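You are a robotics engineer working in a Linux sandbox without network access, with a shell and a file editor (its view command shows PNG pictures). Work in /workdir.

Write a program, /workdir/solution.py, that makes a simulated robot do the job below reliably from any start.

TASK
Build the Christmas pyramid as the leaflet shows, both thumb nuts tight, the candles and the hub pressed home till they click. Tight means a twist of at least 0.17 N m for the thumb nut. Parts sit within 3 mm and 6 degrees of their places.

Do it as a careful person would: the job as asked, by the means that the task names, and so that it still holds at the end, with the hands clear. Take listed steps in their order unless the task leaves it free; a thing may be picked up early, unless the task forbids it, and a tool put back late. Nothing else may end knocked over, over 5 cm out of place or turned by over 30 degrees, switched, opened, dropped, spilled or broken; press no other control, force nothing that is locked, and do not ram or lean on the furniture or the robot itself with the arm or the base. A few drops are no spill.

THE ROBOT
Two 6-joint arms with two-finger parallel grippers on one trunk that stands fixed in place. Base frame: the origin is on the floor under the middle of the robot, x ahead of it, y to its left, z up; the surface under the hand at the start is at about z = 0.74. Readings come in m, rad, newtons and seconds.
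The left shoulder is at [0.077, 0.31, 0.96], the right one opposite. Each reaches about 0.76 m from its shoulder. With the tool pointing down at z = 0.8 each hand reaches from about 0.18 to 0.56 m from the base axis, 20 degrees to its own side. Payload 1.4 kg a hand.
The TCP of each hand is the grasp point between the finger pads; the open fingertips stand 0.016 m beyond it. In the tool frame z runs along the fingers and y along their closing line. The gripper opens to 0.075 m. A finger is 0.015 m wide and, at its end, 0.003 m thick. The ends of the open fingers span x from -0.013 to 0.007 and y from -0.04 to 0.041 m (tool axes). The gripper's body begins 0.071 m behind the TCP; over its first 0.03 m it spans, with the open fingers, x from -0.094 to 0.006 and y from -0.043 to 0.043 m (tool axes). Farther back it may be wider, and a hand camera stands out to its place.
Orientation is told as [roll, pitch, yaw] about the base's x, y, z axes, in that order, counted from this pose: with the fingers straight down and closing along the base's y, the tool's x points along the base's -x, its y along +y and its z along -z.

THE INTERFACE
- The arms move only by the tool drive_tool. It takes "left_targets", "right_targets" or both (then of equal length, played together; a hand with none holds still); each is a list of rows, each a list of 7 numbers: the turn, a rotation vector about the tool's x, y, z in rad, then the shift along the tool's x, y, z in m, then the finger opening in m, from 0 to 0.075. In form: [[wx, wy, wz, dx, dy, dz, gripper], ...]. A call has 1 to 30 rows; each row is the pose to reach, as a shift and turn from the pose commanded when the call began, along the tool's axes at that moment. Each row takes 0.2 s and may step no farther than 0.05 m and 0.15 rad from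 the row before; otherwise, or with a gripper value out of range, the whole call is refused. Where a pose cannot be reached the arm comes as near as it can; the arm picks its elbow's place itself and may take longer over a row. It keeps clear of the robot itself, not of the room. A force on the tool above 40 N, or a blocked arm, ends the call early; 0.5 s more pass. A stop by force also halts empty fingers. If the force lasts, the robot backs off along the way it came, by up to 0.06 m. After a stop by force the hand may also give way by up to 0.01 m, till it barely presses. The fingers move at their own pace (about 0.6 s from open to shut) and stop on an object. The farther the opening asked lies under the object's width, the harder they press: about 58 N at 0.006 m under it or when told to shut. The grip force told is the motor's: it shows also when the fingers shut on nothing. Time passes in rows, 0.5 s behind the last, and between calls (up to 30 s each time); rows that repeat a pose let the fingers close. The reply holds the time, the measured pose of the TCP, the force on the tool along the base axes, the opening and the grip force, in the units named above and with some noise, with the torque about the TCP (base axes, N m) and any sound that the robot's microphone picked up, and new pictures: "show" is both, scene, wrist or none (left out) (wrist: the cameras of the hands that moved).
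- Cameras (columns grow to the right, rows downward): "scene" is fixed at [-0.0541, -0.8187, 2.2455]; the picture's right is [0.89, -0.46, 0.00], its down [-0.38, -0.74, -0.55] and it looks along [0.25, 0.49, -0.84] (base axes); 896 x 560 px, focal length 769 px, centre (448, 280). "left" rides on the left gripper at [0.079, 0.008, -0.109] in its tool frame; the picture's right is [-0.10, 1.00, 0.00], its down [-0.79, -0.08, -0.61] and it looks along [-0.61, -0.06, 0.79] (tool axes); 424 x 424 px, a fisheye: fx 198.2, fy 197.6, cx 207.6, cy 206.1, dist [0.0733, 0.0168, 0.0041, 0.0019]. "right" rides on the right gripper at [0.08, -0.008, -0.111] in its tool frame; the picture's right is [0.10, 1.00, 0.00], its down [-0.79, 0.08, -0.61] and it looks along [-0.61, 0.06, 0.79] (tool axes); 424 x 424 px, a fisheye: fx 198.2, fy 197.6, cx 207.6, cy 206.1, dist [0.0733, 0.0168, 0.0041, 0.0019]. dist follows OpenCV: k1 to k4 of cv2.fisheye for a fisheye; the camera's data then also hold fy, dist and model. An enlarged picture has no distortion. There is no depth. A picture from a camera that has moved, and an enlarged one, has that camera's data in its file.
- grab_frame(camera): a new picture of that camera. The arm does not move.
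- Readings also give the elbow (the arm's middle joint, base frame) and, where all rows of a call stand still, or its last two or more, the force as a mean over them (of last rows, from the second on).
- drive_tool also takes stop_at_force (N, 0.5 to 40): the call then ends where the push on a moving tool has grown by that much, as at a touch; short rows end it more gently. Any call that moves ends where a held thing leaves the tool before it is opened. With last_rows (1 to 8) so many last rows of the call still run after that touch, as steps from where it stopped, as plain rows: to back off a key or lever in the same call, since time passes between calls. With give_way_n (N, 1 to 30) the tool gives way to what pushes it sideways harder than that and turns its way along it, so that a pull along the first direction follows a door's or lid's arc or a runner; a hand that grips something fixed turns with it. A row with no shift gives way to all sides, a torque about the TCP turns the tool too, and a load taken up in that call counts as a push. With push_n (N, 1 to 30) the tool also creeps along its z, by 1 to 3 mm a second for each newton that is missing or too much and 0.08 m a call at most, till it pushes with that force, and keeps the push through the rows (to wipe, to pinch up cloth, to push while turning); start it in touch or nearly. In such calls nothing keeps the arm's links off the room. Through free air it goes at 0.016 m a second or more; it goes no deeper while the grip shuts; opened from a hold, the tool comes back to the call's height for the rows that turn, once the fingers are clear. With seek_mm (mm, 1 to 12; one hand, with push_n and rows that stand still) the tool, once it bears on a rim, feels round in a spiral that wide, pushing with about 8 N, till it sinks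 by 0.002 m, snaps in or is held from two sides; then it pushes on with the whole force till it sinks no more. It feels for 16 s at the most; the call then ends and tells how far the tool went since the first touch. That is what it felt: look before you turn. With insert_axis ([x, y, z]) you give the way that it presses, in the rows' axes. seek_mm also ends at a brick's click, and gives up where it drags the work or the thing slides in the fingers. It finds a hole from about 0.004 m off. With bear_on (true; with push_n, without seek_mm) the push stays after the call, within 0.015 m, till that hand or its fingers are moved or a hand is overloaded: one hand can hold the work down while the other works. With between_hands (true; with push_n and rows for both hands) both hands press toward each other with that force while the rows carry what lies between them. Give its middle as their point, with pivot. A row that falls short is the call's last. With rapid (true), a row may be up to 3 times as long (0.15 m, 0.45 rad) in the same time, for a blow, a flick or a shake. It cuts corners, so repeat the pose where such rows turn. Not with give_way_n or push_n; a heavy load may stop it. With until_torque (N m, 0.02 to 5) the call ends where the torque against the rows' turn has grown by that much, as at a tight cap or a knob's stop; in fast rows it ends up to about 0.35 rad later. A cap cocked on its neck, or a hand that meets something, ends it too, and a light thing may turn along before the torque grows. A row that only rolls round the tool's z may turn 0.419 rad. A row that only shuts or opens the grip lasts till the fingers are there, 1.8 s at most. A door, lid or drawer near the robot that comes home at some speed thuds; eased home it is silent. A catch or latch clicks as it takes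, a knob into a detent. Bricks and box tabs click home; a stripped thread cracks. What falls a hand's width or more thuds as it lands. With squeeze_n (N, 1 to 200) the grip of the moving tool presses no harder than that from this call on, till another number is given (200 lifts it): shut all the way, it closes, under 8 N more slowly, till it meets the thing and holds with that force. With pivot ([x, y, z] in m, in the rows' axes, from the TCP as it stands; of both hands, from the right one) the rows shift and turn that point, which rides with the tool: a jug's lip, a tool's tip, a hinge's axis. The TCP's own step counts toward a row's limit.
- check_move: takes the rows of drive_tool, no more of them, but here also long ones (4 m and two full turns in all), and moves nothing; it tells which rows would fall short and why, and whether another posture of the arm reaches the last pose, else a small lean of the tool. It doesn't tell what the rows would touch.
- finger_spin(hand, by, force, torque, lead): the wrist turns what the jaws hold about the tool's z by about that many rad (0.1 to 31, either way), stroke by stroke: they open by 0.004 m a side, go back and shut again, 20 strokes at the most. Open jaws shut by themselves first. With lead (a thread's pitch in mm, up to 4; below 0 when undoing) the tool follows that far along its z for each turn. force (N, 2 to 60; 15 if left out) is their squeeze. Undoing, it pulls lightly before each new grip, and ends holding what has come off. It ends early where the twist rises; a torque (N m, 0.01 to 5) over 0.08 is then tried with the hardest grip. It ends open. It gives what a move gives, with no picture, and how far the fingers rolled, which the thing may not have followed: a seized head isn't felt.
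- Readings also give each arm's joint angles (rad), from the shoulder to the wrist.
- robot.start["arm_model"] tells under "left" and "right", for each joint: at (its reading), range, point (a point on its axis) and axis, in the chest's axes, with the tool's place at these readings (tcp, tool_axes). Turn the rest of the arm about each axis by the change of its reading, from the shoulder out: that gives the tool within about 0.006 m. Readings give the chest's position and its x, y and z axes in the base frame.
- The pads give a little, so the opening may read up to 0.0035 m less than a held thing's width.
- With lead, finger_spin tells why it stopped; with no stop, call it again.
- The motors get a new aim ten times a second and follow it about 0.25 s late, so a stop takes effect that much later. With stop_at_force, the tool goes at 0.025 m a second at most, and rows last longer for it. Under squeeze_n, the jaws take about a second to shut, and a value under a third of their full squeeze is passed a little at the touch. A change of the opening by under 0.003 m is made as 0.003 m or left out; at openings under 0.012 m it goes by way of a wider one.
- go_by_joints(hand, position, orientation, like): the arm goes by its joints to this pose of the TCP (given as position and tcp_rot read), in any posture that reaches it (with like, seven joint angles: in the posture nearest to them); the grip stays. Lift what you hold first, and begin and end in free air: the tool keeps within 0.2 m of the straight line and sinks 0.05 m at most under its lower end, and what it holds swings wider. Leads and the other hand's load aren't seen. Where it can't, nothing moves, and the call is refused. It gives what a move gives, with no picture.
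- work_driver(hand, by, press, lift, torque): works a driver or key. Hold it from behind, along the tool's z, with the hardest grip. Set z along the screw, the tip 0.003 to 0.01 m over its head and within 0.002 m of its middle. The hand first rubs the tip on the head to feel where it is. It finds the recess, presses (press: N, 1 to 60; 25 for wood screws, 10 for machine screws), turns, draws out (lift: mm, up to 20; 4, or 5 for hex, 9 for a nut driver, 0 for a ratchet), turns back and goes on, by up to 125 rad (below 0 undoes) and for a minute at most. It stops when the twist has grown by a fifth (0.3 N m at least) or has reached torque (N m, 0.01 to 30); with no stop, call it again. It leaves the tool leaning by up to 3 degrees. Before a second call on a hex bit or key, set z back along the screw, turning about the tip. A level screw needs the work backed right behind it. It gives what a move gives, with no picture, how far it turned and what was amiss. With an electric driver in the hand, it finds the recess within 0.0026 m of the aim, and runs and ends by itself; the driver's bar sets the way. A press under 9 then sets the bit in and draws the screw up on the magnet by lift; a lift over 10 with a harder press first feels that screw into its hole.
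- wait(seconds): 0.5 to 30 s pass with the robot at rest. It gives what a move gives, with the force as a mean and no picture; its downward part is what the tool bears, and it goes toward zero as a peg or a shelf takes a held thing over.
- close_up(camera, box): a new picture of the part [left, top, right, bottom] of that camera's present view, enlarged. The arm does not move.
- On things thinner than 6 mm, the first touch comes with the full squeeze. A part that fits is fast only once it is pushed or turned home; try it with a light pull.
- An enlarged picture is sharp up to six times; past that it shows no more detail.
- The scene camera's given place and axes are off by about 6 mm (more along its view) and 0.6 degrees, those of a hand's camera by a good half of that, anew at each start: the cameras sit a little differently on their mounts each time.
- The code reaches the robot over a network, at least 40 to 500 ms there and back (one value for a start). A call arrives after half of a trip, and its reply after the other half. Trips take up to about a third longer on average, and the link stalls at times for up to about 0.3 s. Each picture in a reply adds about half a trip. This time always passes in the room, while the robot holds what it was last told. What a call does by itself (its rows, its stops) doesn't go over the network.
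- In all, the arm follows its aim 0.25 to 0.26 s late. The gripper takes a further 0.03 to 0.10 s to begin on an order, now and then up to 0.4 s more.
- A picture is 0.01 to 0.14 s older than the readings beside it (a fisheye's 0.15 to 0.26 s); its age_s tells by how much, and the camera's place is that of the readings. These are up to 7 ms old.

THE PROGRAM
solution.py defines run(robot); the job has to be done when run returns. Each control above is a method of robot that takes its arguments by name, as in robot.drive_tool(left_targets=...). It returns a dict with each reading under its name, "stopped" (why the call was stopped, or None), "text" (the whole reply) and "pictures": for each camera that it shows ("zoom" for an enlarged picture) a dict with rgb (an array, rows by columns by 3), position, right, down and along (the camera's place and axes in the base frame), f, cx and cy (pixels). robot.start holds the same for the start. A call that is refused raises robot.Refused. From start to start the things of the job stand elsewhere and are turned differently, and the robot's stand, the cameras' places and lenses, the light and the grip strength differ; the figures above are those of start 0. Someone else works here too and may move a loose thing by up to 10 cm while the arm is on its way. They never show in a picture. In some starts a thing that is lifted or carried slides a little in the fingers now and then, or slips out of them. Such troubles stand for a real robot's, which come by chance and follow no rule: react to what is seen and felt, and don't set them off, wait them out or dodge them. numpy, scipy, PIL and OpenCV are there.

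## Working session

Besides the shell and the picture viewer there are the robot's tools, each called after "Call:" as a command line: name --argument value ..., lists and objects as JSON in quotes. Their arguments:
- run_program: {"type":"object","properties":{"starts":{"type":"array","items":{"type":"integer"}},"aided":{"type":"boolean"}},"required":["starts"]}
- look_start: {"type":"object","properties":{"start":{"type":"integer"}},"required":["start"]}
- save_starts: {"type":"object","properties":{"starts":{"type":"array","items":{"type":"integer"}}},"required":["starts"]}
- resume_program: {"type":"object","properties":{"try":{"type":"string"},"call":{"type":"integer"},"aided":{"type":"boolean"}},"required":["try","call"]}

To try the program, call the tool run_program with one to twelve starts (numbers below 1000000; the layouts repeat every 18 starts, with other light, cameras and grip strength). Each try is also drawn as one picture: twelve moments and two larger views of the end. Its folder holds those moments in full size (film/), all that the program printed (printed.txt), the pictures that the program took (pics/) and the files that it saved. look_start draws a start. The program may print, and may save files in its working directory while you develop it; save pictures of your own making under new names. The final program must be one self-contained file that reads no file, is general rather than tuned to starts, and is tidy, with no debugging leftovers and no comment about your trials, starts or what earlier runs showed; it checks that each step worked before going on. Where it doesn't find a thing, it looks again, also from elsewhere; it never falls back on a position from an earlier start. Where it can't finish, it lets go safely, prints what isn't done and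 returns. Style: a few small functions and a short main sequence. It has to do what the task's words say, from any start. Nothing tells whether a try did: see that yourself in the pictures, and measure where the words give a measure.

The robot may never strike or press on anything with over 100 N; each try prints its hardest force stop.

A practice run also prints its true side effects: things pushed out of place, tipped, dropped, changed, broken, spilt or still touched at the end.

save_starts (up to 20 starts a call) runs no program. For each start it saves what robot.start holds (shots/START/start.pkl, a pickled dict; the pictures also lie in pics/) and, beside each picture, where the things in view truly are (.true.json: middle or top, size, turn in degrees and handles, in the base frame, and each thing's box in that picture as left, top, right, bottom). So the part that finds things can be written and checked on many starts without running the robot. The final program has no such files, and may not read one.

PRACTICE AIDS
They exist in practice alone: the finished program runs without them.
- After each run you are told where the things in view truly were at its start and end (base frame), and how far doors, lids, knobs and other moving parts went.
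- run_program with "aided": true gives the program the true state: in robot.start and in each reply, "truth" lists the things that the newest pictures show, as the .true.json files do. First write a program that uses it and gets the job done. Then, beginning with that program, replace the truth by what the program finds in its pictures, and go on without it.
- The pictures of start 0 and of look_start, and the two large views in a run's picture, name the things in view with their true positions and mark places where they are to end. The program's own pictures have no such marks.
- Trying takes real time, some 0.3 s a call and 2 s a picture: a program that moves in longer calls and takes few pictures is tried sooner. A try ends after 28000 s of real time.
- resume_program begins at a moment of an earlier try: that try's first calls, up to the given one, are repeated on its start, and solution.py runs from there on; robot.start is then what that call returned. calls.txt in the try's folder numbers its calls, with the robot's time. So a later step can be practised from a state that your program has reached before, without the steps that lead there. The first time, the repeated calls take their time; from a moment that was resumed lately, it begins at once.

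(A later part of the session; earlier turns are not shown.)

```bash
cd /workdir/dev; cat p09_plan.py p12_nuts.py build.py
```

```text
# ---------------------------------------------------------------- grasps

SPINS = [turn(Z * k * pi / 12) for k in range(24)]
FLIPS = [np.eye(4), turn(Z * pi), turn(X * pi), turn(Y * pi)]
SYMMETRIES = dict(base=FLIPS[:1], turntable=SPINS, candle=SPINS, nut=SPINS, hub=SPINS, vane=FLIPS[:1], bar=FLIPS,
                  column=[flip @ spin for flip in FLIPS[::2] for spin in SPINS])

# Where each part may be pinched: x and z on it, how far the fingertips pass that point, its width there and a cost.
# The pads close along its y, unless angles in degrees follow, which turn the pinch about its x and z.
PINCHES = dict(base=[(62, 25, 5, 22, 0), (-62, 25, 5, 22, 0)],
               turntable=[(0, 82, 14, 6, 0), (0, 122, 9, 6, 0.5)],
               candle=[(0, 38, 11, 11.8, 0), (0, 38, 3.5, 11.8, 0.3), (0, 12, 3.5, 11.8, 1),
                       (0, 38, 1, 11.8, 2), (0, 12, 1, 11.8, 2.5)],
               column=[(0, 36, 11, 20, 0), (0, 36, 6, 20, 0.2), (0, 0, 6, 18, 0.6), (0, 36, 3, 20, 2)],
               bar=[(0, 0, 2.5, 24, 0), (0, 0, 1, 24, 0.2), (31, 0, 2.5, 24, 0.4), (50, 0, 2, 24, 0.8),
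                    *[(x, 0, -0.5, 24, 2) for x in (0, 31, 62)], (31, 0, 3, 10, 2, 90, 0)],
               nut=[(0, 13, 5, 24.6, 0), (0, 13, 2.5, 24.6, 0.4)],
               hub=[(0, 29, 9, 14, 0), (0, 32, 8, 14, 0.15), (0, 35, 5, 14, 0.4), (0, 9, 5, 54, 0.7)],
               vane=[(8, 9, 5.5, 8.8, 0), (8, 11, 3.5, 8.8, 0.3), (8, 13, 2.5, 8.8, 0.7), (24, 10, 3.5, 8.8, 1),
                     (24, 5, 3, 8.8, 1), (8, 5, 3, 8.8, 1.2), (0, -7, 3.5, 5.8, 1), (0, -9, 2, 5.8, 2, 0, 90),
                     (66, 12, -4, 3, 2, 120, 0), (18, 8, 4.5, 16, 2.5, 90, 0),
                     *[(18, 8, 5, 18, 6, roll, 0) for roll in (50, 65, 115, 130)]])
CLEAR = dict(base=30, turntable=76, candle=48, column=34, bar=60, nut=34, hub=42, vane=36)
PRESSES = 20, 26, 33


class Grasp:
    """A pose of the tool in a part's frame."""

    def __init__(self, kind, pose, width, depth, cost):
        self.kind, self.pose, self.width, self.depth, self.cost = kind, pose, width, depth, cost
        self.clear = CLEAR[kind] * MM
        self.wide, self.ajar = round(width + 0.011, 4), round(width + 0.008, 4)

    def at(self, pose):
        return Grasp(self.kind, pose, self.width, self.depth, self.cost)


@cache
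def grasps(kind):
    """All pinches of a part in which nothing but the pads touches it, the best first."""
    found, yaws = [], dict(vane=(0, 180), base=range(0, 360, 30), bar=(0, 180)).get(kind, (0,))
    hand = np.vstack([finger_shape(1).done().cloud, palm_shape(1).done().cloud])
    tree = cKDTree(hand)
    for (x, z, depth, width, cost, *angles), pitch, yaw in product(PINCHES[kind], radians(range(-180, 180, 15)), yaws):
        pinch = frame(Rotation.from_euler('xz', angles or (0, 0), degrees=True).as_matrix(), (x * MM, 0, z * MM))
        pose = pinch @ backed(tool_pose(0, 0, pitch, radians(yaw)), (16 - depth) * MM)
        cloud = apply(inv(pose), SHAPES[kind].cloud)
        cloud[:, 1] = np.abs(cloud[:, 1]) - width * MM / 2
        beside = cloud[(cloud[:, 1] > MM) | (cloud[:, 2] < -0.055)]
        if not len(beside) or tree.query(beside, distance_upper_bound=0.01)[0].min() > 2.5 * MM:
            lean = min(abs(pitch), pi - abs(pitch) if angles else pi, 1.2)
            found.append(Grasp(kind, pose, width * MM, depth * MM, cost + lean))
    return sorted(found, key=lambda grasp: grasp.cost)


def rough_grasps(part):
    """Level pinches of a nut whichever way it lies, for it is nearly a ball."""
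    return [Grasp('nut', inv(part.pose) @ backed(tool_pose(part.middle, 0, pitch, yaw), 0.012), 0.026, 0.004, 9)
            for pitch, yaw in product(radians((-35, -45, -55)), radians(range(-60, 61, 20))) if part.kind == 'nut']


def easiest(room, poses, opening, clear, rise, suits=np.any):
    """Of some tool poses, the cost and number of the best one that the hand can back away from and rise from."""
    poses = np.array(poses)
    ways = np.array([poses, raised(poses, rise), backed(poses, 0.015), backed(poses, clear)])
    costs = np.max([room.arm.awkwardness(way) for way in ways], axis=0) + room.arm.misgiving(poses)
    costs[(poses[:, 2, :3] @ room.arm.skin(opening)[::5].T).min(1) + poses[:, 2, 3] < TABLE - MM] = np.inf
    for care, k in product((1, 0.4), np.argsort(costs)[:np.isfinite(costs).sum()]):
        if suits(poses[k]) and all(room.gap(pose, opening, care=care) > 0 for pose in ways[:, k]):
            return costs[k] + 1.3 * (1 - care), k
    return np.inf, None


def pick_cost(room, part, grasp):
    """The cost of taking a part from where it lies, and the grasp turned as suits best."""
    turned = [grasp.at(symmetry @ grasp.pose) for symmetry in SYMMETRIES[part.kind]]
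    cost, k = easiest(room, [part.pose @ option.pose for option in turned], grasp.wide, grasp.clear, 0.03)
    return cost, turned[k or 0]


def put_cost(room, step, grasp):
    """The cost of putting a part held so in a seat, and its best pose there on the host."""
    def strong_enough(pose):
        if step.kind in CLICKING:
            return room.arm.can_bear(PRESSES[0], pose, inv(grasp.pose)[:3, 3])
        return grasp.width > 4 * MM   # a blade would swing between the pads

    goals = step.goals()
    cost, k = easiest(room, step.host.pose @ goals @ grasp.pose, grasp.ajar, grasp.clear, step.rise, strong_enough)
    return cost + grasp.cost, goals[k or 0]


def hand_sweep(arm, grasp):
    """Points that the hand passes as it opens and backs away, in the part's frame."""
    return np.vstack([apply(backed(grasp.pose, distance), arm.skin(opening))
                      for distance, opening in ((0, grasp.width), (0, grasp.wide), (0.012, grasp.wide))])


def relays(giver, held, takers):
    """Those of the other hand's grasps, each with a cost, that leave the giver's fingers room."""
    tree = cKDTree(hand_sweep(giver, held))
    for cost, grasp in takers:
        sweep = hand_sweep(giver.twin, grasp)[::3]
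        margin = np.minimum(3 * MM + 0.1 * norm(sweep - grasp.pose[:3, 3], axis=1), 0.015)
        for symmetry in SYMMETRIES[grasp.kind][::2 if len(SYMMETRIES[grasp.kind]) > 4 else 1]:
            if (tree.query(apply(symmetry, sweep), distance_upper_bound=0.016)[0] > margin).all():
                yield cost, grasp.at(symmetry @ grasp.pose)


def rated_grasps(world, arm, part, step):
    """All of an arm's grasps by how well they serve to put a part in its seat."""
    room = Room(world, arm, [], part)
    costs = [min(put_cost(room, step, grasp)[0], 10 + grasp.cost) for grasp in grasps(part.kind)]
    return sorted(zip(costs, grasps(part.kind)), key=first)


def plan_pick(world, part, step):
    """The arm and grasp for a part: one that also serves to put it in its seat, else one to hand it over with."""
    best, others = (np.inf, None, None), []
    for arm in world.nearer_arm(part), world.nearer_arm(part).twin:
        room, without = Room(world, arm, []), Room(world, arm, [], part)
        for grasp in grasps(part.kind) + rough_grasps(part):
            if grasp.cost < best[0]:
                cost, turned = pick_cost(room, part, grasp)
                if cost + grasp.cost < best[0]:
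                    others.append((cost + 0.5 * grasp.cost, arm, turned))
                    best = min(best, (cost + put_cost(without, step, turned)[0], arm, turned), key=first)
    if best[0] > 3.5 and others:
        takers = {arm: rated_grasps(world, arm.twin, part, step) for arm in {option[1] for option in others}}
        best = min([best] + [(cost + 1.5 + next(relays(arm, grasp, takers[arm]), [20])[0], arm, grasp)
                             for cost, arm, grasp in sorted(others, key=first)[:24]], key=first)
        DEV['relay'] = True  #DEV
    if best[1] is None:
        raise Trouble(f'no hand can take the {part.kind} where it lies')
    dev_log('plan', part.kind, best[1].name, '%.2f' % best[0], dev_fmt(best[2].pose), DEV.pop('relay', ''))  #DEV
    return best[1:]


def meeting_pose(world, giver, grasp):
    """Where the giver may hold its part so that the other hand can take it with a grasp."""
    places = RANDOM.uniform((0.3, -0.2, TABLE + 0.1), (0.5, 0.2, TABLE + 0.33), (30000, 3))
    poses = frames(Rotation.random(len(places), RANDOM).as_rotvec(), places)
    gives, takes = poses @ inv(giver.held.local), poses @ grasp.pose
    costs = 2 * places[:, 2] + sum(np.maximum(arm.awkwardness(tools), arm.awkwardness(backed(tools, grasp.clear)))
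                                   for arm, tools in ((giver, gives), (giver.twin, takes)))
    room = Room(world, giver, [])
    for k in np.argsort(costs)[:min(np.isfinite(costs).sum(), 150)]:
        if all(room.gap(backed(gives[k], distance), grasp.wide, True) > 0.008 for distance in (0, grasp.clear)):
            beside = Room(world, giver.twin, [gives[k]], giver.held)
            if beside.gap(takes[k], grasp.wide) > 0 and beside.gap(backed(takes[k], grasp.clear), grasp.wide) > 0.008:
                dev_log('meeting', '%.2f' % costs[k], places[k], giver.solve(gives[k]), giver.twin.solve(takes[k]))  #DEV
                return gives[k]


# ---------------------------------------------------------------- the nuts

# The collar rubs on the bar before the nut is home, so the twist asked for lies well over the task's 0.17 N m.
TWIST = 0.42
SPIN_STEP = 0.065
FREE_RUN = 6.3 * 2 * pi
NUT_FREE = 0.039


def spin_poses(arm, nut):
    """Tool poses straight over a nut, in the order of the longest stroke that the arm can make there."""
    yaws = bearing(nut.middle - arm.linkage.shoulder) + np.arange(2.2, -2.2, -SPIN_STEP)
    poses = np.array([tool_pose(apply(nut.pose, 0.0245 * Z), yaw=yaw) for yaw in yaws])
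    gaps = np.flatnonzero(np.r_[True, arm.awkwardness(poses) == np.inf, True])
    longest = np.diff(gaps).argmax()
    return poses[gaps[longest]:gaps[longest + 1] - 1]


def steady_frame(world, arm, nut):
    """Forks the fingers round the end of the cross bar that is far from a nut, so that the pyramid cannot swing."""
    bar = world.all('bar')[0]
    end = turn(-Z * np.sign(nut.local[1, 3]) * pi / 2)
    room = Room(world, arm, spin_poses(arm.twin, nut)[::6])
    for depth in (0.04, 0.048, 0.055, 0.062):
        forks = [inv(bar.local) @ end @ tool_pose((depth, 0, 0.107), 0, *angles) @ shift(-0.005 * Z)
                 for lean in radians(range(45, 85, 5)) for angles in ((lean, 0), (-lean, pi))]
        k = easiest(room, bar.pose @ forks, 0.048, 0.055, 0)[1]
        if k is not None:
            break
    else:
        raise Trouble('the pyramid cannot be steadied')
    dev_log('hold', depth, (bar.pose @ forks[k])[:3, :3].T.ravel())  #DEV
    park(world, arm.twin)
    reach_round(world, arm, bar, Grasp('bar', forks[k], 0.034, 0, 0))
    arm.grip(0.028)


def grip_nut(world, arm, nut, home):
    """Grips a nut with the wrist wound back; tells the joints for the stroke that is to follow."""
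    nut.loosen(spread(0.1, (0.1, 0.1, 1)))
    world.base.unsettle(0.5)
    look(world, arm, nut)
    poses = spin_poses(arm, nut)
    arm.slide(poses[0], pace=6 * MM, free=False)
    if not pinches(arm, 60):
        raise Trouble('the nut is not in the fingers')
    poses[:, :3, 3] += np.linspace(0 * Z, np.clip(home - nut.middle, -3 * MM, 3 * MM) * (1, 1, 0), len(poses)) - MM * Z
    return arm.solve(poses[1:])


def tighten(world, arm, nut):
    """Turns a nut, in short steps towards the end, till the twist stays well beyond that of its free run."""
    readings, twist, home = [0.08], 0, nut.middle
    for _ in range(24):
        stroke = rest = grip_nut(world, arm, nut, home)
        while len(rest):
            steps, rest = np.split(rest, [1 if twist > 0.2 or nut.turned > FREE_RUN else 12])
            arm.follow(steps[::-2][::-1], free=False)
            nut.turned += SPIN_STEP * len(steps)
            readings.append(arm.torque)
            friction = min(np.median(readings), 0.11)
            if arm.torque - friction > TWIST:
                arm.rest()
            twist = arm.torque - friction
            dev_log('TW', len(steps), '%.2f %.2f %.2f' % (nut.turned, arm.torque, twist), arm.lead * 1000)  #DEV
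            if twist > (TWIST if nut.turned > FREE_RUN else 1.5 * TWIST):
                dev_log('TIGHT', arm.torque, friction, nut.turned)  #DEV
                nut.fast = True
                return
        arm.grip(NUT_FREE)
        arm.follow(stroke[::2][::-1])
    raise Trouble('the nut does not get tight')


def screw_on(world, nut):
    arm, grasp = world.nearer_arm(nut), grasps('nut')[0]
    steady_frame(world, arm.twin, nut)
    travel(world, arm, raised(spin_poses(arm, nut)[0], 0.025), NUT_FREE)
    arm.grasp = grasp
    look(world, arm, nut)
    arm.slide(raised(spin_poses(arm, nut)[0], 0.008), pace=6 * MM)
    tighten(world, arm, nut)
    arm.grip(0)
    let_go(arm.twin)
    let_go(arm)
    world.base.unsettle()
    look(world, arm, nut)
import glob,sys,re
src=''.join(open(f).read() for f in sorted(glob.glob('/workdir/dev/p[0-9][0-9]_*.py')))
if 'final' in sys.argv:
    src=''.join(l for l in src.splitlines(True) if not l.rstrip().endswith('#DEV'))
else:
    src+=open('/workdir/dev/devtools.py').read()
    for a in sys.argv[1:]: src+='\n'+open(f'/workdir/dev/{a}').read()
open('/workdir/dev/sol.py','w').write(src)
```

```bash
cd /workdir/runs; grep -n -E "TROUBLE|HAND OVER|grasp error|meeting|in hand|travel|plan" 038_start105/dev.log | tail -80 | cut -c1-220
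```

```text
1312:1185 TROUBLE test drop of vane 
1317:1190 travel right 0 [4. 4.]
1333:1206 travel left 0 [4. 4.]
1336:1210 travel left 0 [4. 4.]
1339:1214 travel left 0 [4. 4.]
1342:1219 travel left 0 [4. 4.]
1345:1223 travel left 0 [4. 4.]
1348:1227 travel left 0 [4. 4.]
1351:1231 travel left 0 [4. 4.]
1354:1237 travel right 0 [4. 4.]
1357:1240 travel right 0 [4. 4.]
1360:1244 travel right 0 [4. 4.]
1363:1248 travel right 0 [4. 4.]
1366:1253 travel right 0 [4. 4.]
1369:1257 travel right 0 [4. 4.]
1372:1261 travel right 0 [4. 4.]
1405:1266 travel right 0 [4. 4.]
1408:1277 travel right 1 [4. 4.]
1414:1284 plan vane right 3.08 (71.2 -16.7 2.3 mm | -59.6 -13.6 7.9 deg) True
1416:1292 travel right 1 [4. 4.]
1425:1300 grasp error (-0.0 0.3 0.5 mm | -0.0 -0.1 0.0 deg)
1430:1304 in hand (0.3 0.1 -0.3 mm | -0.1 -0.1 -0.2 deg)
1432:1304 meeting 2.28 [ 0.44 -0.16  0.89] [-0.1   0.6   1.73  0.96  0.36  1.74] [ 0.94  0.64  1.94 -0.8   1.81  0.3 ]
1433:1304 HAND OVER (8.0 0.0 19.5 mm | 0.0 180.0 0.0 deg)
1434:1304 travel right 1 [4. 4.]
1439:1316 travel left 4 [4. 4.]
1449:1328 grasp error (-2.0 -1.5 -0.4 mm | -0.1 -0.1 -0.1 deg)
1455:1332 in hand (0.3 -0.1 1.5 mm | -0.5 -0.2 -0.1 deg)
1456:1332 travel right 0 [4. 4.]
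1461:1338 travel left 2 [4. 4.]
1485:1353 travel left 0 [4. 4.]
1488:1360 travel right 0 [4. 4.]
1497:1368 grasp error (0.0 0.9 -0.2 mm | -0.0 -0.2 0.1 deg)
1506:1377 travel right 1 [4. 4.]
1509:1382 travel right 0 [4. 4.]
1515:1388 plan vane right 0.90 (10.7 -0.0 19.1 mm | -178.5 0.0 23.5 deg) 
1518:1391 travel right 0 [4. 4.]
1527:1401 grasp error (0.3 0.0 -0.7 mm | 0.0 -0.1 -0.2 deg)
1532:1404 in hand (-0.1 0.3 0.7 mm | 0.3 -0.0 -0.2 deg)
1535:1404 travel right 2 [4. 4.]
1559:1418 travel right 0 [4. 4.]
1568:1425 grasp error (-0.0 0.8 -0.5 mm | 0.1 0.1 0.1 deg)
1578:1435 travel right 0 [4. 4.]
1587:1441 grasp error (0.3 -0.8 -0.5 mm | 0.2 -0.2 -0.2 deg)
1596:1448 travel right 61 [4. 4.]
1599:1457 travel right 32 [4. 4.]
1605:1466 plan vane right 3.49 (33.2 0.0 -4.2 mm | 0.0 -45.0 0.0 deg) True
1608:1472 travel right 1 [4. 4.]
1617:1483 grasp error (0.6 0.3 -0.9 mm | -0.1 0.2 -0.0 deg)
1622:1485 in hand (-1.8 0.3 0.2 mm | -0.2 -0.2 -0.1 deg)
1624:1485 meeting 2.55 [0.39 0.08 0.99] [ 0.76  0.35  2.48 -1.23  1.43  1.79] [ 0.13  0.1   2.46 -0.61  0.51  1.37]
1625:1485 HAND OVER (10.7 -0.0 19.1 mm | -178.5 0.0 23.5 deg)
1626:1485 travel right 5 [4. 4.]
1631:1498 travel left 0 [4. 4.]
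1640:1506 grasp error (0.2 1.0 0.1 mm | 0.0 0.1 -0.2 deg)
1646:1511 in hand (-0.1 -0.4 0.1 mm | -0.9 -0.6 0.3 deg)
1647:1511 travel right 1 [4. 4.]
1652:1518 travel left 1 [4. 4.]
1693:1542 travel left 0 [4. 4.]
1696:1547 travel right 0 [4. 4.]
1705:1556 grasp error (0.4 -0.2 0.2 mm | 0.2 0.2 -0.0 deg)
1715:1564 travel right 1 [4. 4.]
1724:1573 grasp error (-0.6 -0.2 0.3 mm | 0.0 -0.2 -0.0 deg)
1734:1583 travel right 0 [4. 4.]
1743:1589 grasp error (-0.4 1.1 -0.3 mm | -0.1 -0.1 0.2 deg)
1752:1596 travel right 8 [4. 4.]
1755:1601 travel right 0 [4. 4.]
1761:1607 plan vane right 3.44 (0.0 9.9 -18.9 mm | 35.2 -35.2 84.9 deg) True
1764:1612 travel right 0 [4. 4.]
1773:1619 grasp error (-2.2 0.5 -0.1 mm | -0.1 -0.4 0.1 deg)
1778:1622 in hand (3.0 1.0 -0.8 mm | 0.1 0.7 -0.6 deg)
1780:1622 meeting 2.45 [ 0.31 -0.12  0.92] [-0.01  0.34  2.26  0.77  0.53  1.37] [ 0.96  0.34  2.51 -0.95  1.07 -1.69]
1781:1622 HAND OVER (8.0 0.0 19.5 mm | 0.0 180.0 0.0 deg)
1782:1622 travel right 1 [4. 4.]
1786:1630 travel left 3 [4. 4.]
1796:1644 grasp error (-0.0 -1.0 0.4 mm | 0.0 0.1 -0.3 deg)
1802:1648 in hand (-1.7 0.2 1.1 mm | 1.4 0.1 1.1 deg)
1803:1648 travel right 0 [4. 4.]
1808:1653 travel left 2 [4. 4.]
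1837:1671 travel left 0 [4. 4.]
```

```bash
cd /workdir/runs; for r in 036 038 035; do grep -h "grasp error" ${r}_start*/dev.log; done | python3 -c "
import sys,re
import numpy as np
v=[]
for l in sys.stdin:
    n=[float(x) for x in re.findall(r'-?\d+\.?\d*',l.split('grasp error')[1])]
    v.append(n[:6])
v=np.array(v); print(v.shape); print(v[:3])
for a in (v[:,:3],v[:,3:]):
    d=np.linalg.norm(a,axis=1); print(np.percentile(d,[50,90,99,100]), np.sort(d)[-15:])
"; for r in 036 038 035; do grep -h " travel " ${r}_start*/dev.log; done | python3 -c "
import sys,re
import numpy as np
v=[]
for l in sys.stdin:
    n=[float(x) for x in re.findall(r'-?\d+\.?\d*',l.split('travel')[1])]
    v.append(n[:3])
v=np.array(v); print(v.shape); print(np.sort(v[:,2])[:40])
"; grep -n -A3 "def dev_fmt" /workdir/dev/devtools.py
```

```text
(557, 6)
[[-0.9  0.3 -2.  -0.3 -0.1  0.1]
 [-0.9 -1.1 -0.8 -0.2  0.  -0.1]
 [ 0.5 -1.2 -0.5  0.1 -0.   0. ]]
[ 1.28452326  2.50757917  4.28559918 51.13873287] [ 3.6180105   3.63593179  3.76031914  3.81706694  3.84057287  4.0620192
  4.07185461  4.07185461  4.24970587  4.33128157  4.76025209  4.84252001
  4.9010203   6.34113554 51.13873287]
[ 0.24494897  0.50990195  0.86264691 20.14671189] [ 0.64807407  0.70710678  0.70710678  0.72801099  0.75498344  0.76811457
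  0.78102497  0.78740079  0.82462113  0.91104336  0.94339811  0.96953597
  1.1045361   1.24498996 20.14671189]
(3865, 3)
[-19.66  -4.61  -3.24  -2.95  -1.54  -0.55   0.15   0.23   0.28   0.65
   0.9    1.05   1.1    1.12   1.42   1.7    1.75   1.84   1.96   2.26
   2.4    2.77   2.95   3.02   3.07   3.12   3.15   3.35   3.51   3.55
   3.61   3.74   3.88   3.94   4.     4.     4.     4.     4.     4.  ]
29:def dev_fmt(p):
30-    t=twist_of(p);return '(%.1f %.1f %.1f mm | %.1f %.1f %.1f deg)'%(*t[3:]*1000,*degrees(t[:3]))
31-DEV=dict(t=0,n=0,fits=[],f=None,call=0)
32-def dev_log(*a):
```

```bash
cd /workdir/runs; n=$(grep -n "grasp error" 038_start105/dev.log | awk -F'[(]' '{split($2,a," "); if (a[1]^2+a[2]^2+a[3]^2>400) print $0}' | cut -d: -f1); sed -n "$((n-32)),$((n+22))p" 038_start105/dev.log | cut -c1-260; grep -h "travel" 03[568]_start*/dev.log | grep -E "\[ ?[-0-9. ]+ +-[0-9]" | head
```

```text
438   drive r 40  at [305.2 -33.8 795.8] aim-at [-1.86 -2.44 -7.  ] F [-0.6, 1.3, 3.0] w 28.6 0.0 
438      miss [-0.  2.  4. -7. -0.  0.] [-1.  1.  1. -1. -1. -1.] [0.32 0.54 1.58]
438 see v071 base 0.81/102 s2.9 d2.8/0.6 | turn 0.77/95 s1.8 d0.8/1.6 | colu 0.81/72 s1.3 d0.4/0.4 | bar 0.88/93 s1.4 d0.5/0.2 | vane 0.81/145 s3.4 d2.1/0.6
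440   drive r 6  at [305.6 -34.3 772.1] aim-at [ 0.53 -3.1  -4.4 ] F [0.8, 1.1, 0.9] w 28.6 0.0 
440      miss [-1. -1. -0. -2. -2.  0.] [-0.1  1.   1.  -1.   1.  -0.6] [-0.26 -0.75 -0.43]
440 see v072 base 0.71/100 s1.6 d1.0/0.1 | turn 0.76/119 s1.2 d0.5/0.2 | colu 0.78/72 s2.0 d0.5/0.8 | bar 0.77/70 s2.3 d0.5/0.5 | vane 0.72/139 s1.4 d0.6/0.1
442   drive r 5  at [304.7 -32.8 757.4] aim-at [-0.7  -1.81 -3.86] F [0.4, -0.6, 1.8] w 28.6 0.0 
442      miss [ 1. -2. -1. -3.  1. -3.] [ 1.  1.  1. -1.  1.  1.] [-0.63 -1.2  -0.86]
442 grasp error (-0.4 1.3 0.7 mm | -0.2 -0.2 0.1 deg)
443   drive r 2 {'squeeze_n': 40} at [304.7 -32.7 757.4] aim-at [0.81 0.48 0.62] F [1.9, 3.2, -0.1] w 16.2 38.6 
444   drive r 7  at [304.4 -33.5 784.9] aim-at [3.1  4.09 8.97] F [-0.3, -0.6, -1.8] w 16.2 38.2 
444      miss [ 2. -4. -5.  8.  2.  3.] [-0.  -1.  -1.   1.   0.  -0.1] [-0.34 -0.58 -2.36]
444 see v073 base 0.77/112 s1.8 d1.3/0.3 | turn 0.78/136 s1.4 d0.3/0.2 | colu 0.77/68 s1.2 d0.3/0.4 | colu 0.83/15 s2.1 d0.7/0.3 | bar 0.81/89 s1.5 d0.4/0.1 | MOVED1 | vane 0.59/85 s5.1 d5.1/8.1
444 in hand (-3.5 3.1 1.1 mm | 6.8 -1.2 -4.4 deg)
444 put cost inf
444 meeting 2.50 [ 0.44 -0.09  0.85] [0.18 0.85 1.34 0.82 0.74 0.34] [ 0.46  0.98  1.81 -0.97  0.45 -1.73]
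444 HAND OVER (66.0 17.3 22.0 mm | 120.0 0.0 0.0 deg)
444 travel right 9 [1.26 4.  ]
454   drive r 46  at [447.9 -71.3 968.7] aim-at [  13.29  -28.71 -103.34] F [-6.7, -2.2, -2.7] w 16.2 38.3 
458   drive r 46  at [ 460.9 -101.3  858.1] aim-at [0.29 1.29 7.26] F [6.5, -0.6, -1.2] w 16.2 38.3 
458      miss [  1. -10.   9.  -5.  -0.   2.] [ 0.2 -1.   1.  -1.  -0.7 -0.1] [ 0.52  0.12 -2.12]
458 see v074 MOVED1 | vane 0.65/129 s6.1 d10.3/12.8
458 travel left 0 [  4.   -19.66]
465   drive l 39  at [591.8  22.5 877.6] aim-at [-96.24 -77.63 -61.2 ] F [-6.1, 1.8, 4.8] w 14.1 0.0 
468   drive l 39  at [500.3 -53.4 824.3] aim-at [-4.74 -1.73 -7.9 ] F [1.8, 0.7, 1.3] w 14.1 0.1 
468      miss [ 2.  7.  5.  6.  0. -2.] [ 1.  1. -1. -1. -1. -1.] [  6.5   -1.46 -38.41]
468 see v075 MOVED1 | vane 0.72/81 s3.8 d5.5/8.1
470   drive l 8  at [527.6 -86.2 818. ] aim-at [-12.69   3.43 -43.47] F [-7.6, 3.9, 13.4] w 14.1 0.1  the left forearm leant on something, up to 14 N
470      miss [ 4. 62. 14.  3.  5.  8.] [ 1.  1. -1. -1.  1.  1.] [ 30.16 -12.01 -43.23]
470 see v076 vane 0.75/67 s4.6 d3.3/1.6
472   drive l 10  at [526.1 -98.7 824.5] aim-at [-14.79  -1.6  -39.72] F [0.1, 1.8, 6.4] w 14.1 0.1  the left forearm leant on something, up to 14 N
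472      miss [11. 57.  6.  4. -3. 11.] [ 1.  1. -1. -1.  1. -1.] [ 29.63  -8.86 -40.54]
472 grasp error (33.0 -38.9 -3.6 mm | 7.2 5.8 -17.9 deg)
473   drive l 2 {'squeeze_n': 40} at [527.6 -97.7 827.1] aim-at [-2.12 -1.5  -3.24] F [4.4, -0.9, -2.9] w 0.0 10.1  the left forearm leant on something, up to 12 N
475   drive r 2  at [ 459.8 -101.7  858.1] aim-at [1.88 0.16 1.15] F [-1.5, -0.2, -0.1] w 26.0 0.0 
476   drive r 7  at [ 460.6 -129.1  880.2] aim-at [ 3.37 -0.49 12.41] F [4.5, 1.4, -3.7] w 26.0 0.1 
476      miss [ 0. -2. -6.  6. -2. -0.] [-1. -1. -1.  1. -1. -1.] [-0.47 -0.41 -2.33]
476 see v077 
476 TROUBLE the vane is not seen where it should be 
477   drive l 2 {'squeeze_n': 40} at [528.  -97.2 827.2] aim-at [-1.02 -1.   -0.74] F [3.7, -0.8, -2.2] w 0.0 9.7 
477 IN HAND [ 0.   -0.01 -0.02 -0.03 -0.04 -0.05  0.03  0.1   0.27  0.3   0.33  0.27  0.38  0.41  0.41]
477 see v078 MOVED1 | vane 0.74/69 s6.9 d20.2/18.3
480   drive l 7  at [526.4 -96.6 854.7] aim-at [ 0.99 -1.86  7.48] F [4.5, -1.5, -4.2] w 0.0 10.1 
480      miss [-0. -3. -5.  4.  1.  1.] [ 0.2 -1.   1.   1.   0.  -0. ] [-1.34  0.58 -2.55]
480 SET DOWN vane 1 [ 0.26  0.97 -0.   -0.97  0.26  0.   -0.    0.    1.    0.48  0.12  0.75]
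480 GET CLEAR left -0.001177357647999859
482   drive l 6  at [535.3 -85.1 861.2] aim-at [ 4.65 -0.31 13.27] F [0.0, -0.3, -2.7] w 0.0 9.6 
482      miss [ -2.  -3. -12.   5.  -3.  -4.] [-1. -1. -1.  1. -1.  1.] [-2.85  0.23 -4.68]
482 travel left 1 [4. 4.]
486   drive l 20  at [529.7 190.6 865.6] aim-at [-1.27  3.7  -6.22] F [1.3, -1.7, 2.4] w 0.0 10.2 
486      miss [-0.  1. -2. -5. -1.  3.] [-1.  1.  1. -1.  1. -1.] [-1.    0.53 -1.17]
488   drive l 9  at [527.4 191.3 823.1] aim-at [3.61 0.77 0.02] F [-1.7, 1.4, 3.4] w 0.0 10.0 
488      miss [ 1. -2. -8. -4.  0. -0.] [-0.8  1.  -1.  -1.   0.7  1. ] [-3.27  1.09 -4.18]
489   drive l 2  at [527.7 190.1 823.8] aim-at [-0.6   0.71 -0.96] F [-0.2, 0.3, 0.5] w 10.9 0.1 
491   drive l 7  at [497.  201.3 838.8] aim-at [0.94 0.09 7.57] F [2.8, -1.1, -4.9] w 10.9 0.0 
1085 travel right 1 [ 4.   -1.54]
1084 travel right 7 [ 4.   -2.95]
458 travel left 0 [  4.   -19.66]
508 travel right 0 [ 4.   -0.55]
1281 travel right 89 [ 4.   -4.61]
302 travel left 3 [ 4.   -3.24]
```

```bash
cd /workdir/runs; for r in 036 038 035 034; do grep -H "squeeze" ${r}_start*/dev.log; done | sed -E 's/^([0-9]+_start[0-9]+).*w (-?[0-9.]+).*/\1 \2/' | head -5; grep -h "squeeze" 036_start*/dev.log | head -5 | cut -c1-260
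```

```text
036_start76 20.9
036_start76 4.9
036_start76 10.6
036_start76 10.8
036_start76 18.6
121   drive l 2 {'squeeze_n': 40} at [447.2  21.7 778.2] aim-at [ 0.82 -0.59 -0.07] F [-2.4, 3.4, 0.1] w 20.9 37.1 
149   drive l 2 {'squeeze_n': 40} at [494.6 396.1 823.9] aim-at [ 0.92 -0.14  0.38] F [-1.5, -0.9, -0.4] w 4.9 35.8 
183   drive l 2 {'squeeze_n': 40} at [427.4 209.2 788.4] aim-at [ 1.15 -1.06  0.28] F [1.1, 0.1, 0.2] w 10.6 34.4 
222   drive l 2 {'squeeze_n': 40} at [420.2 291.9 787. ] aim-at [ 1.99 -0.39  0.25] F [-2.8, -0.4, -0.2] w 10.8 36.1 
254   drive l 2 {'squeeze_n': 40} at [500.  197.3 832. ] aim-at [1.01 0.25 0.34] F [-0.9, -0.3, 0.3] w 18.6 37.1 
```

```bash
cd /workdir/runs; for r in 03[4-8]; do grep -H "squeeze" ${r}_start*/dev.log; done 2>/dev/null | sed -E 's/^([0-9]+_start[0-9]+).* w (-?[0-9.]+) (-?[0-9.]+).*/\1 \2 \3/' | awk '$2<4' | sort -k2 -n | awk '{printf "%s:%s/%s  ", $1,$2,$3} END{print ""}'; for r in 03[4-8]; do grep -H "squeeze" ${r}_start*/dev.log; done 2>/dev/null | sed -E 's/^([0-9]+_start[0-9]+).* w (-?[0-9.]+) (-?[0-9.]+).*/\1 \2 \3/' | awk '$2>=4' | sort -k3 -n | head -5
```

```text
036_start78:0.0/28.4  036_start83:0.0/42.4  037_start100:0.0/1.2  037_start100:0.0/21.7  037_start100:0.0/27.5  037_start100:0.0/38.1  037_start100:0.0/38.7  037_start100:0.0/6.6  037_start101:0.0/0.0  037_start101:0.0/0.1  037_start101:0.0/13.3  037_start101:0.0/21.6  037_start90:0.0/37.4  037_start90:0.0/42.7  037_start91:0.0/13.7  037_start91:0.0/31.8  037_start91:0.0/33.4  037_start91:0.0/34.0  037_start91:0.0/7.6  037_start92:0.0/18.0  037_start92:0.0/25.0  037_start92:0.0/30.7  037_start92:0.0/40.2  037_start93:0.0/25.0  037_start93:0.0/25.3  037_start93:0.0/29.8  037_start93:0.0/29.9  037_start93:0.0/30.1  037_start93:0.0/45.3  037_start94:0.0/18.0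  037_start94:0.0/23.6  037_start95:0.0/0.1  037_start95:0.0/13.7  037_start95:0.0/43.9  037_start95:0.0/44.1  037_start96:0.0/32.6  037_start96:0.0/42.8  037_start96:0.0/43.2  037_start97:0.0/4.5  037_start97:0.0/44.3  037_start97:0.0/8.6  037_start98:0.0/32.5  037_start98:0.0/34.9  037_start99:0.0/11.2  037_start99:0.0/11.5  037_start99:0.0/18.5  037_start99:0.0/19.2  037_start99:0.0/39.2  037_start99:0.0/7.6  038_start102:0.0/0.1  038_start102:0.0/13.8  038_start102:0.0/18.7  038_start102:0.0/21.6  038_start102:0.0/39.6  038_start103:0.0/2.5  038_start103:0.0/3.6  038_start103:0.0/41.8  038_start104:0.0/0.0  038_start104:0.0/0.0  038_start104:0.0/0.1  038_start104:0.0/14.5  038_start104:0.0/14.6  038_start104:0.0/18.0  038_start105:0.0/10.1  038_start105:0.0/16.8  038_start105:0.0/19.3  038_start105:0.0/23.3  038_start105:0.0/25.5  038_start105:0.0/27.9  038_start105:0.0/9.7  038_start106:0.0/30.7  038_start106:0.0/40.1  038_start106:0.0/40.9  038_start107:0.0/4.3  038_start107:0.0/6.8  038_start107:0.0/8.9  038_start107:0.0/9.1  038_start108:0.0/0.0  038_start108:0.0/0.1  038_start108:0.0/43.4  038_start108:0.0/44.3  038_start108:0.0/5.1  038_start109:0.0/33.6  038_start109:0.0/33.8  038_start109:0.0/34.9  038_start109:0.0/43.9  038_start109:0.0/8.8  038_start110:0.0/15.2  038_start110:0.0/33.1  038_start110:0.0/34.1  038_start110:0.0/40.8  038_start110:0.0/40.8  038_start111:0.0/0.0  038_start111:0.0/16.6  038_start111:0.0/19.8  038_start111:0.0/23.8  038_start111:0.0/27.4  038_start113:0.0/43.4  038_start113:0.0/43.9  038_start116:0.0/40.3  038_start116:0.0/42.9  037_start101:0.2/0.0  037_start90:0.3/55.7  037_start94:0.3/0.1  037_start97:0.3/0.0  037_start98:0.3/0.1  038_start106:0.3/0.0  038_start106:0.3/0.1  038_start110:0.3/0.1  038_start113:0.3/0.0  037_start92:0.4/0.1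  037_start101:0.5/0.1  038_start103:0.5/0.0  038_start103:0.5/0.0  037_start90:0.6/0.1  037_start95:0.6/0.1  037_start97:0.6/0.1  037_start97:0.6/0.1  038_start102:0.6/0.2  038_start113:0.6/0.0  037_start91:0.8/0.0  037_start91:0.8/0.1  038_start102:0.8/0.0  038_start107:0.8/0.1  038_start116:0.8/0.0  038_start116:0.8/0.0  038_start116:0.8/0.1  038_start113:0.9/0.1  037_start96:1.0/0.1  037_start98:1.8/0.0  038_start108:1.9/0.0  038_start105:2.1/36.4  038_start105:2.1/50.3  038_start109:2.1/37.1  038_start113:2.1/35.6  038_start113:2.1/57.0  038_start116:2.2/34.3  038_start109:2.3/37.1  038_start109:2.3/37.1  037_start95:2.6/0.0  037_start96:2.6/0.0  038_start116:3.0/0.0  037_start98:3.1/35.8  038_start108:3.1/0.2  037_start94:3.6/0.0  038_start110:3.6/0.1  
037_start101 12.4 0.0
037_start101 8.3 0.0
037_start91 8.4 0.0
037_start93 10.3 0.0
037_start93 8.9 0.0
```

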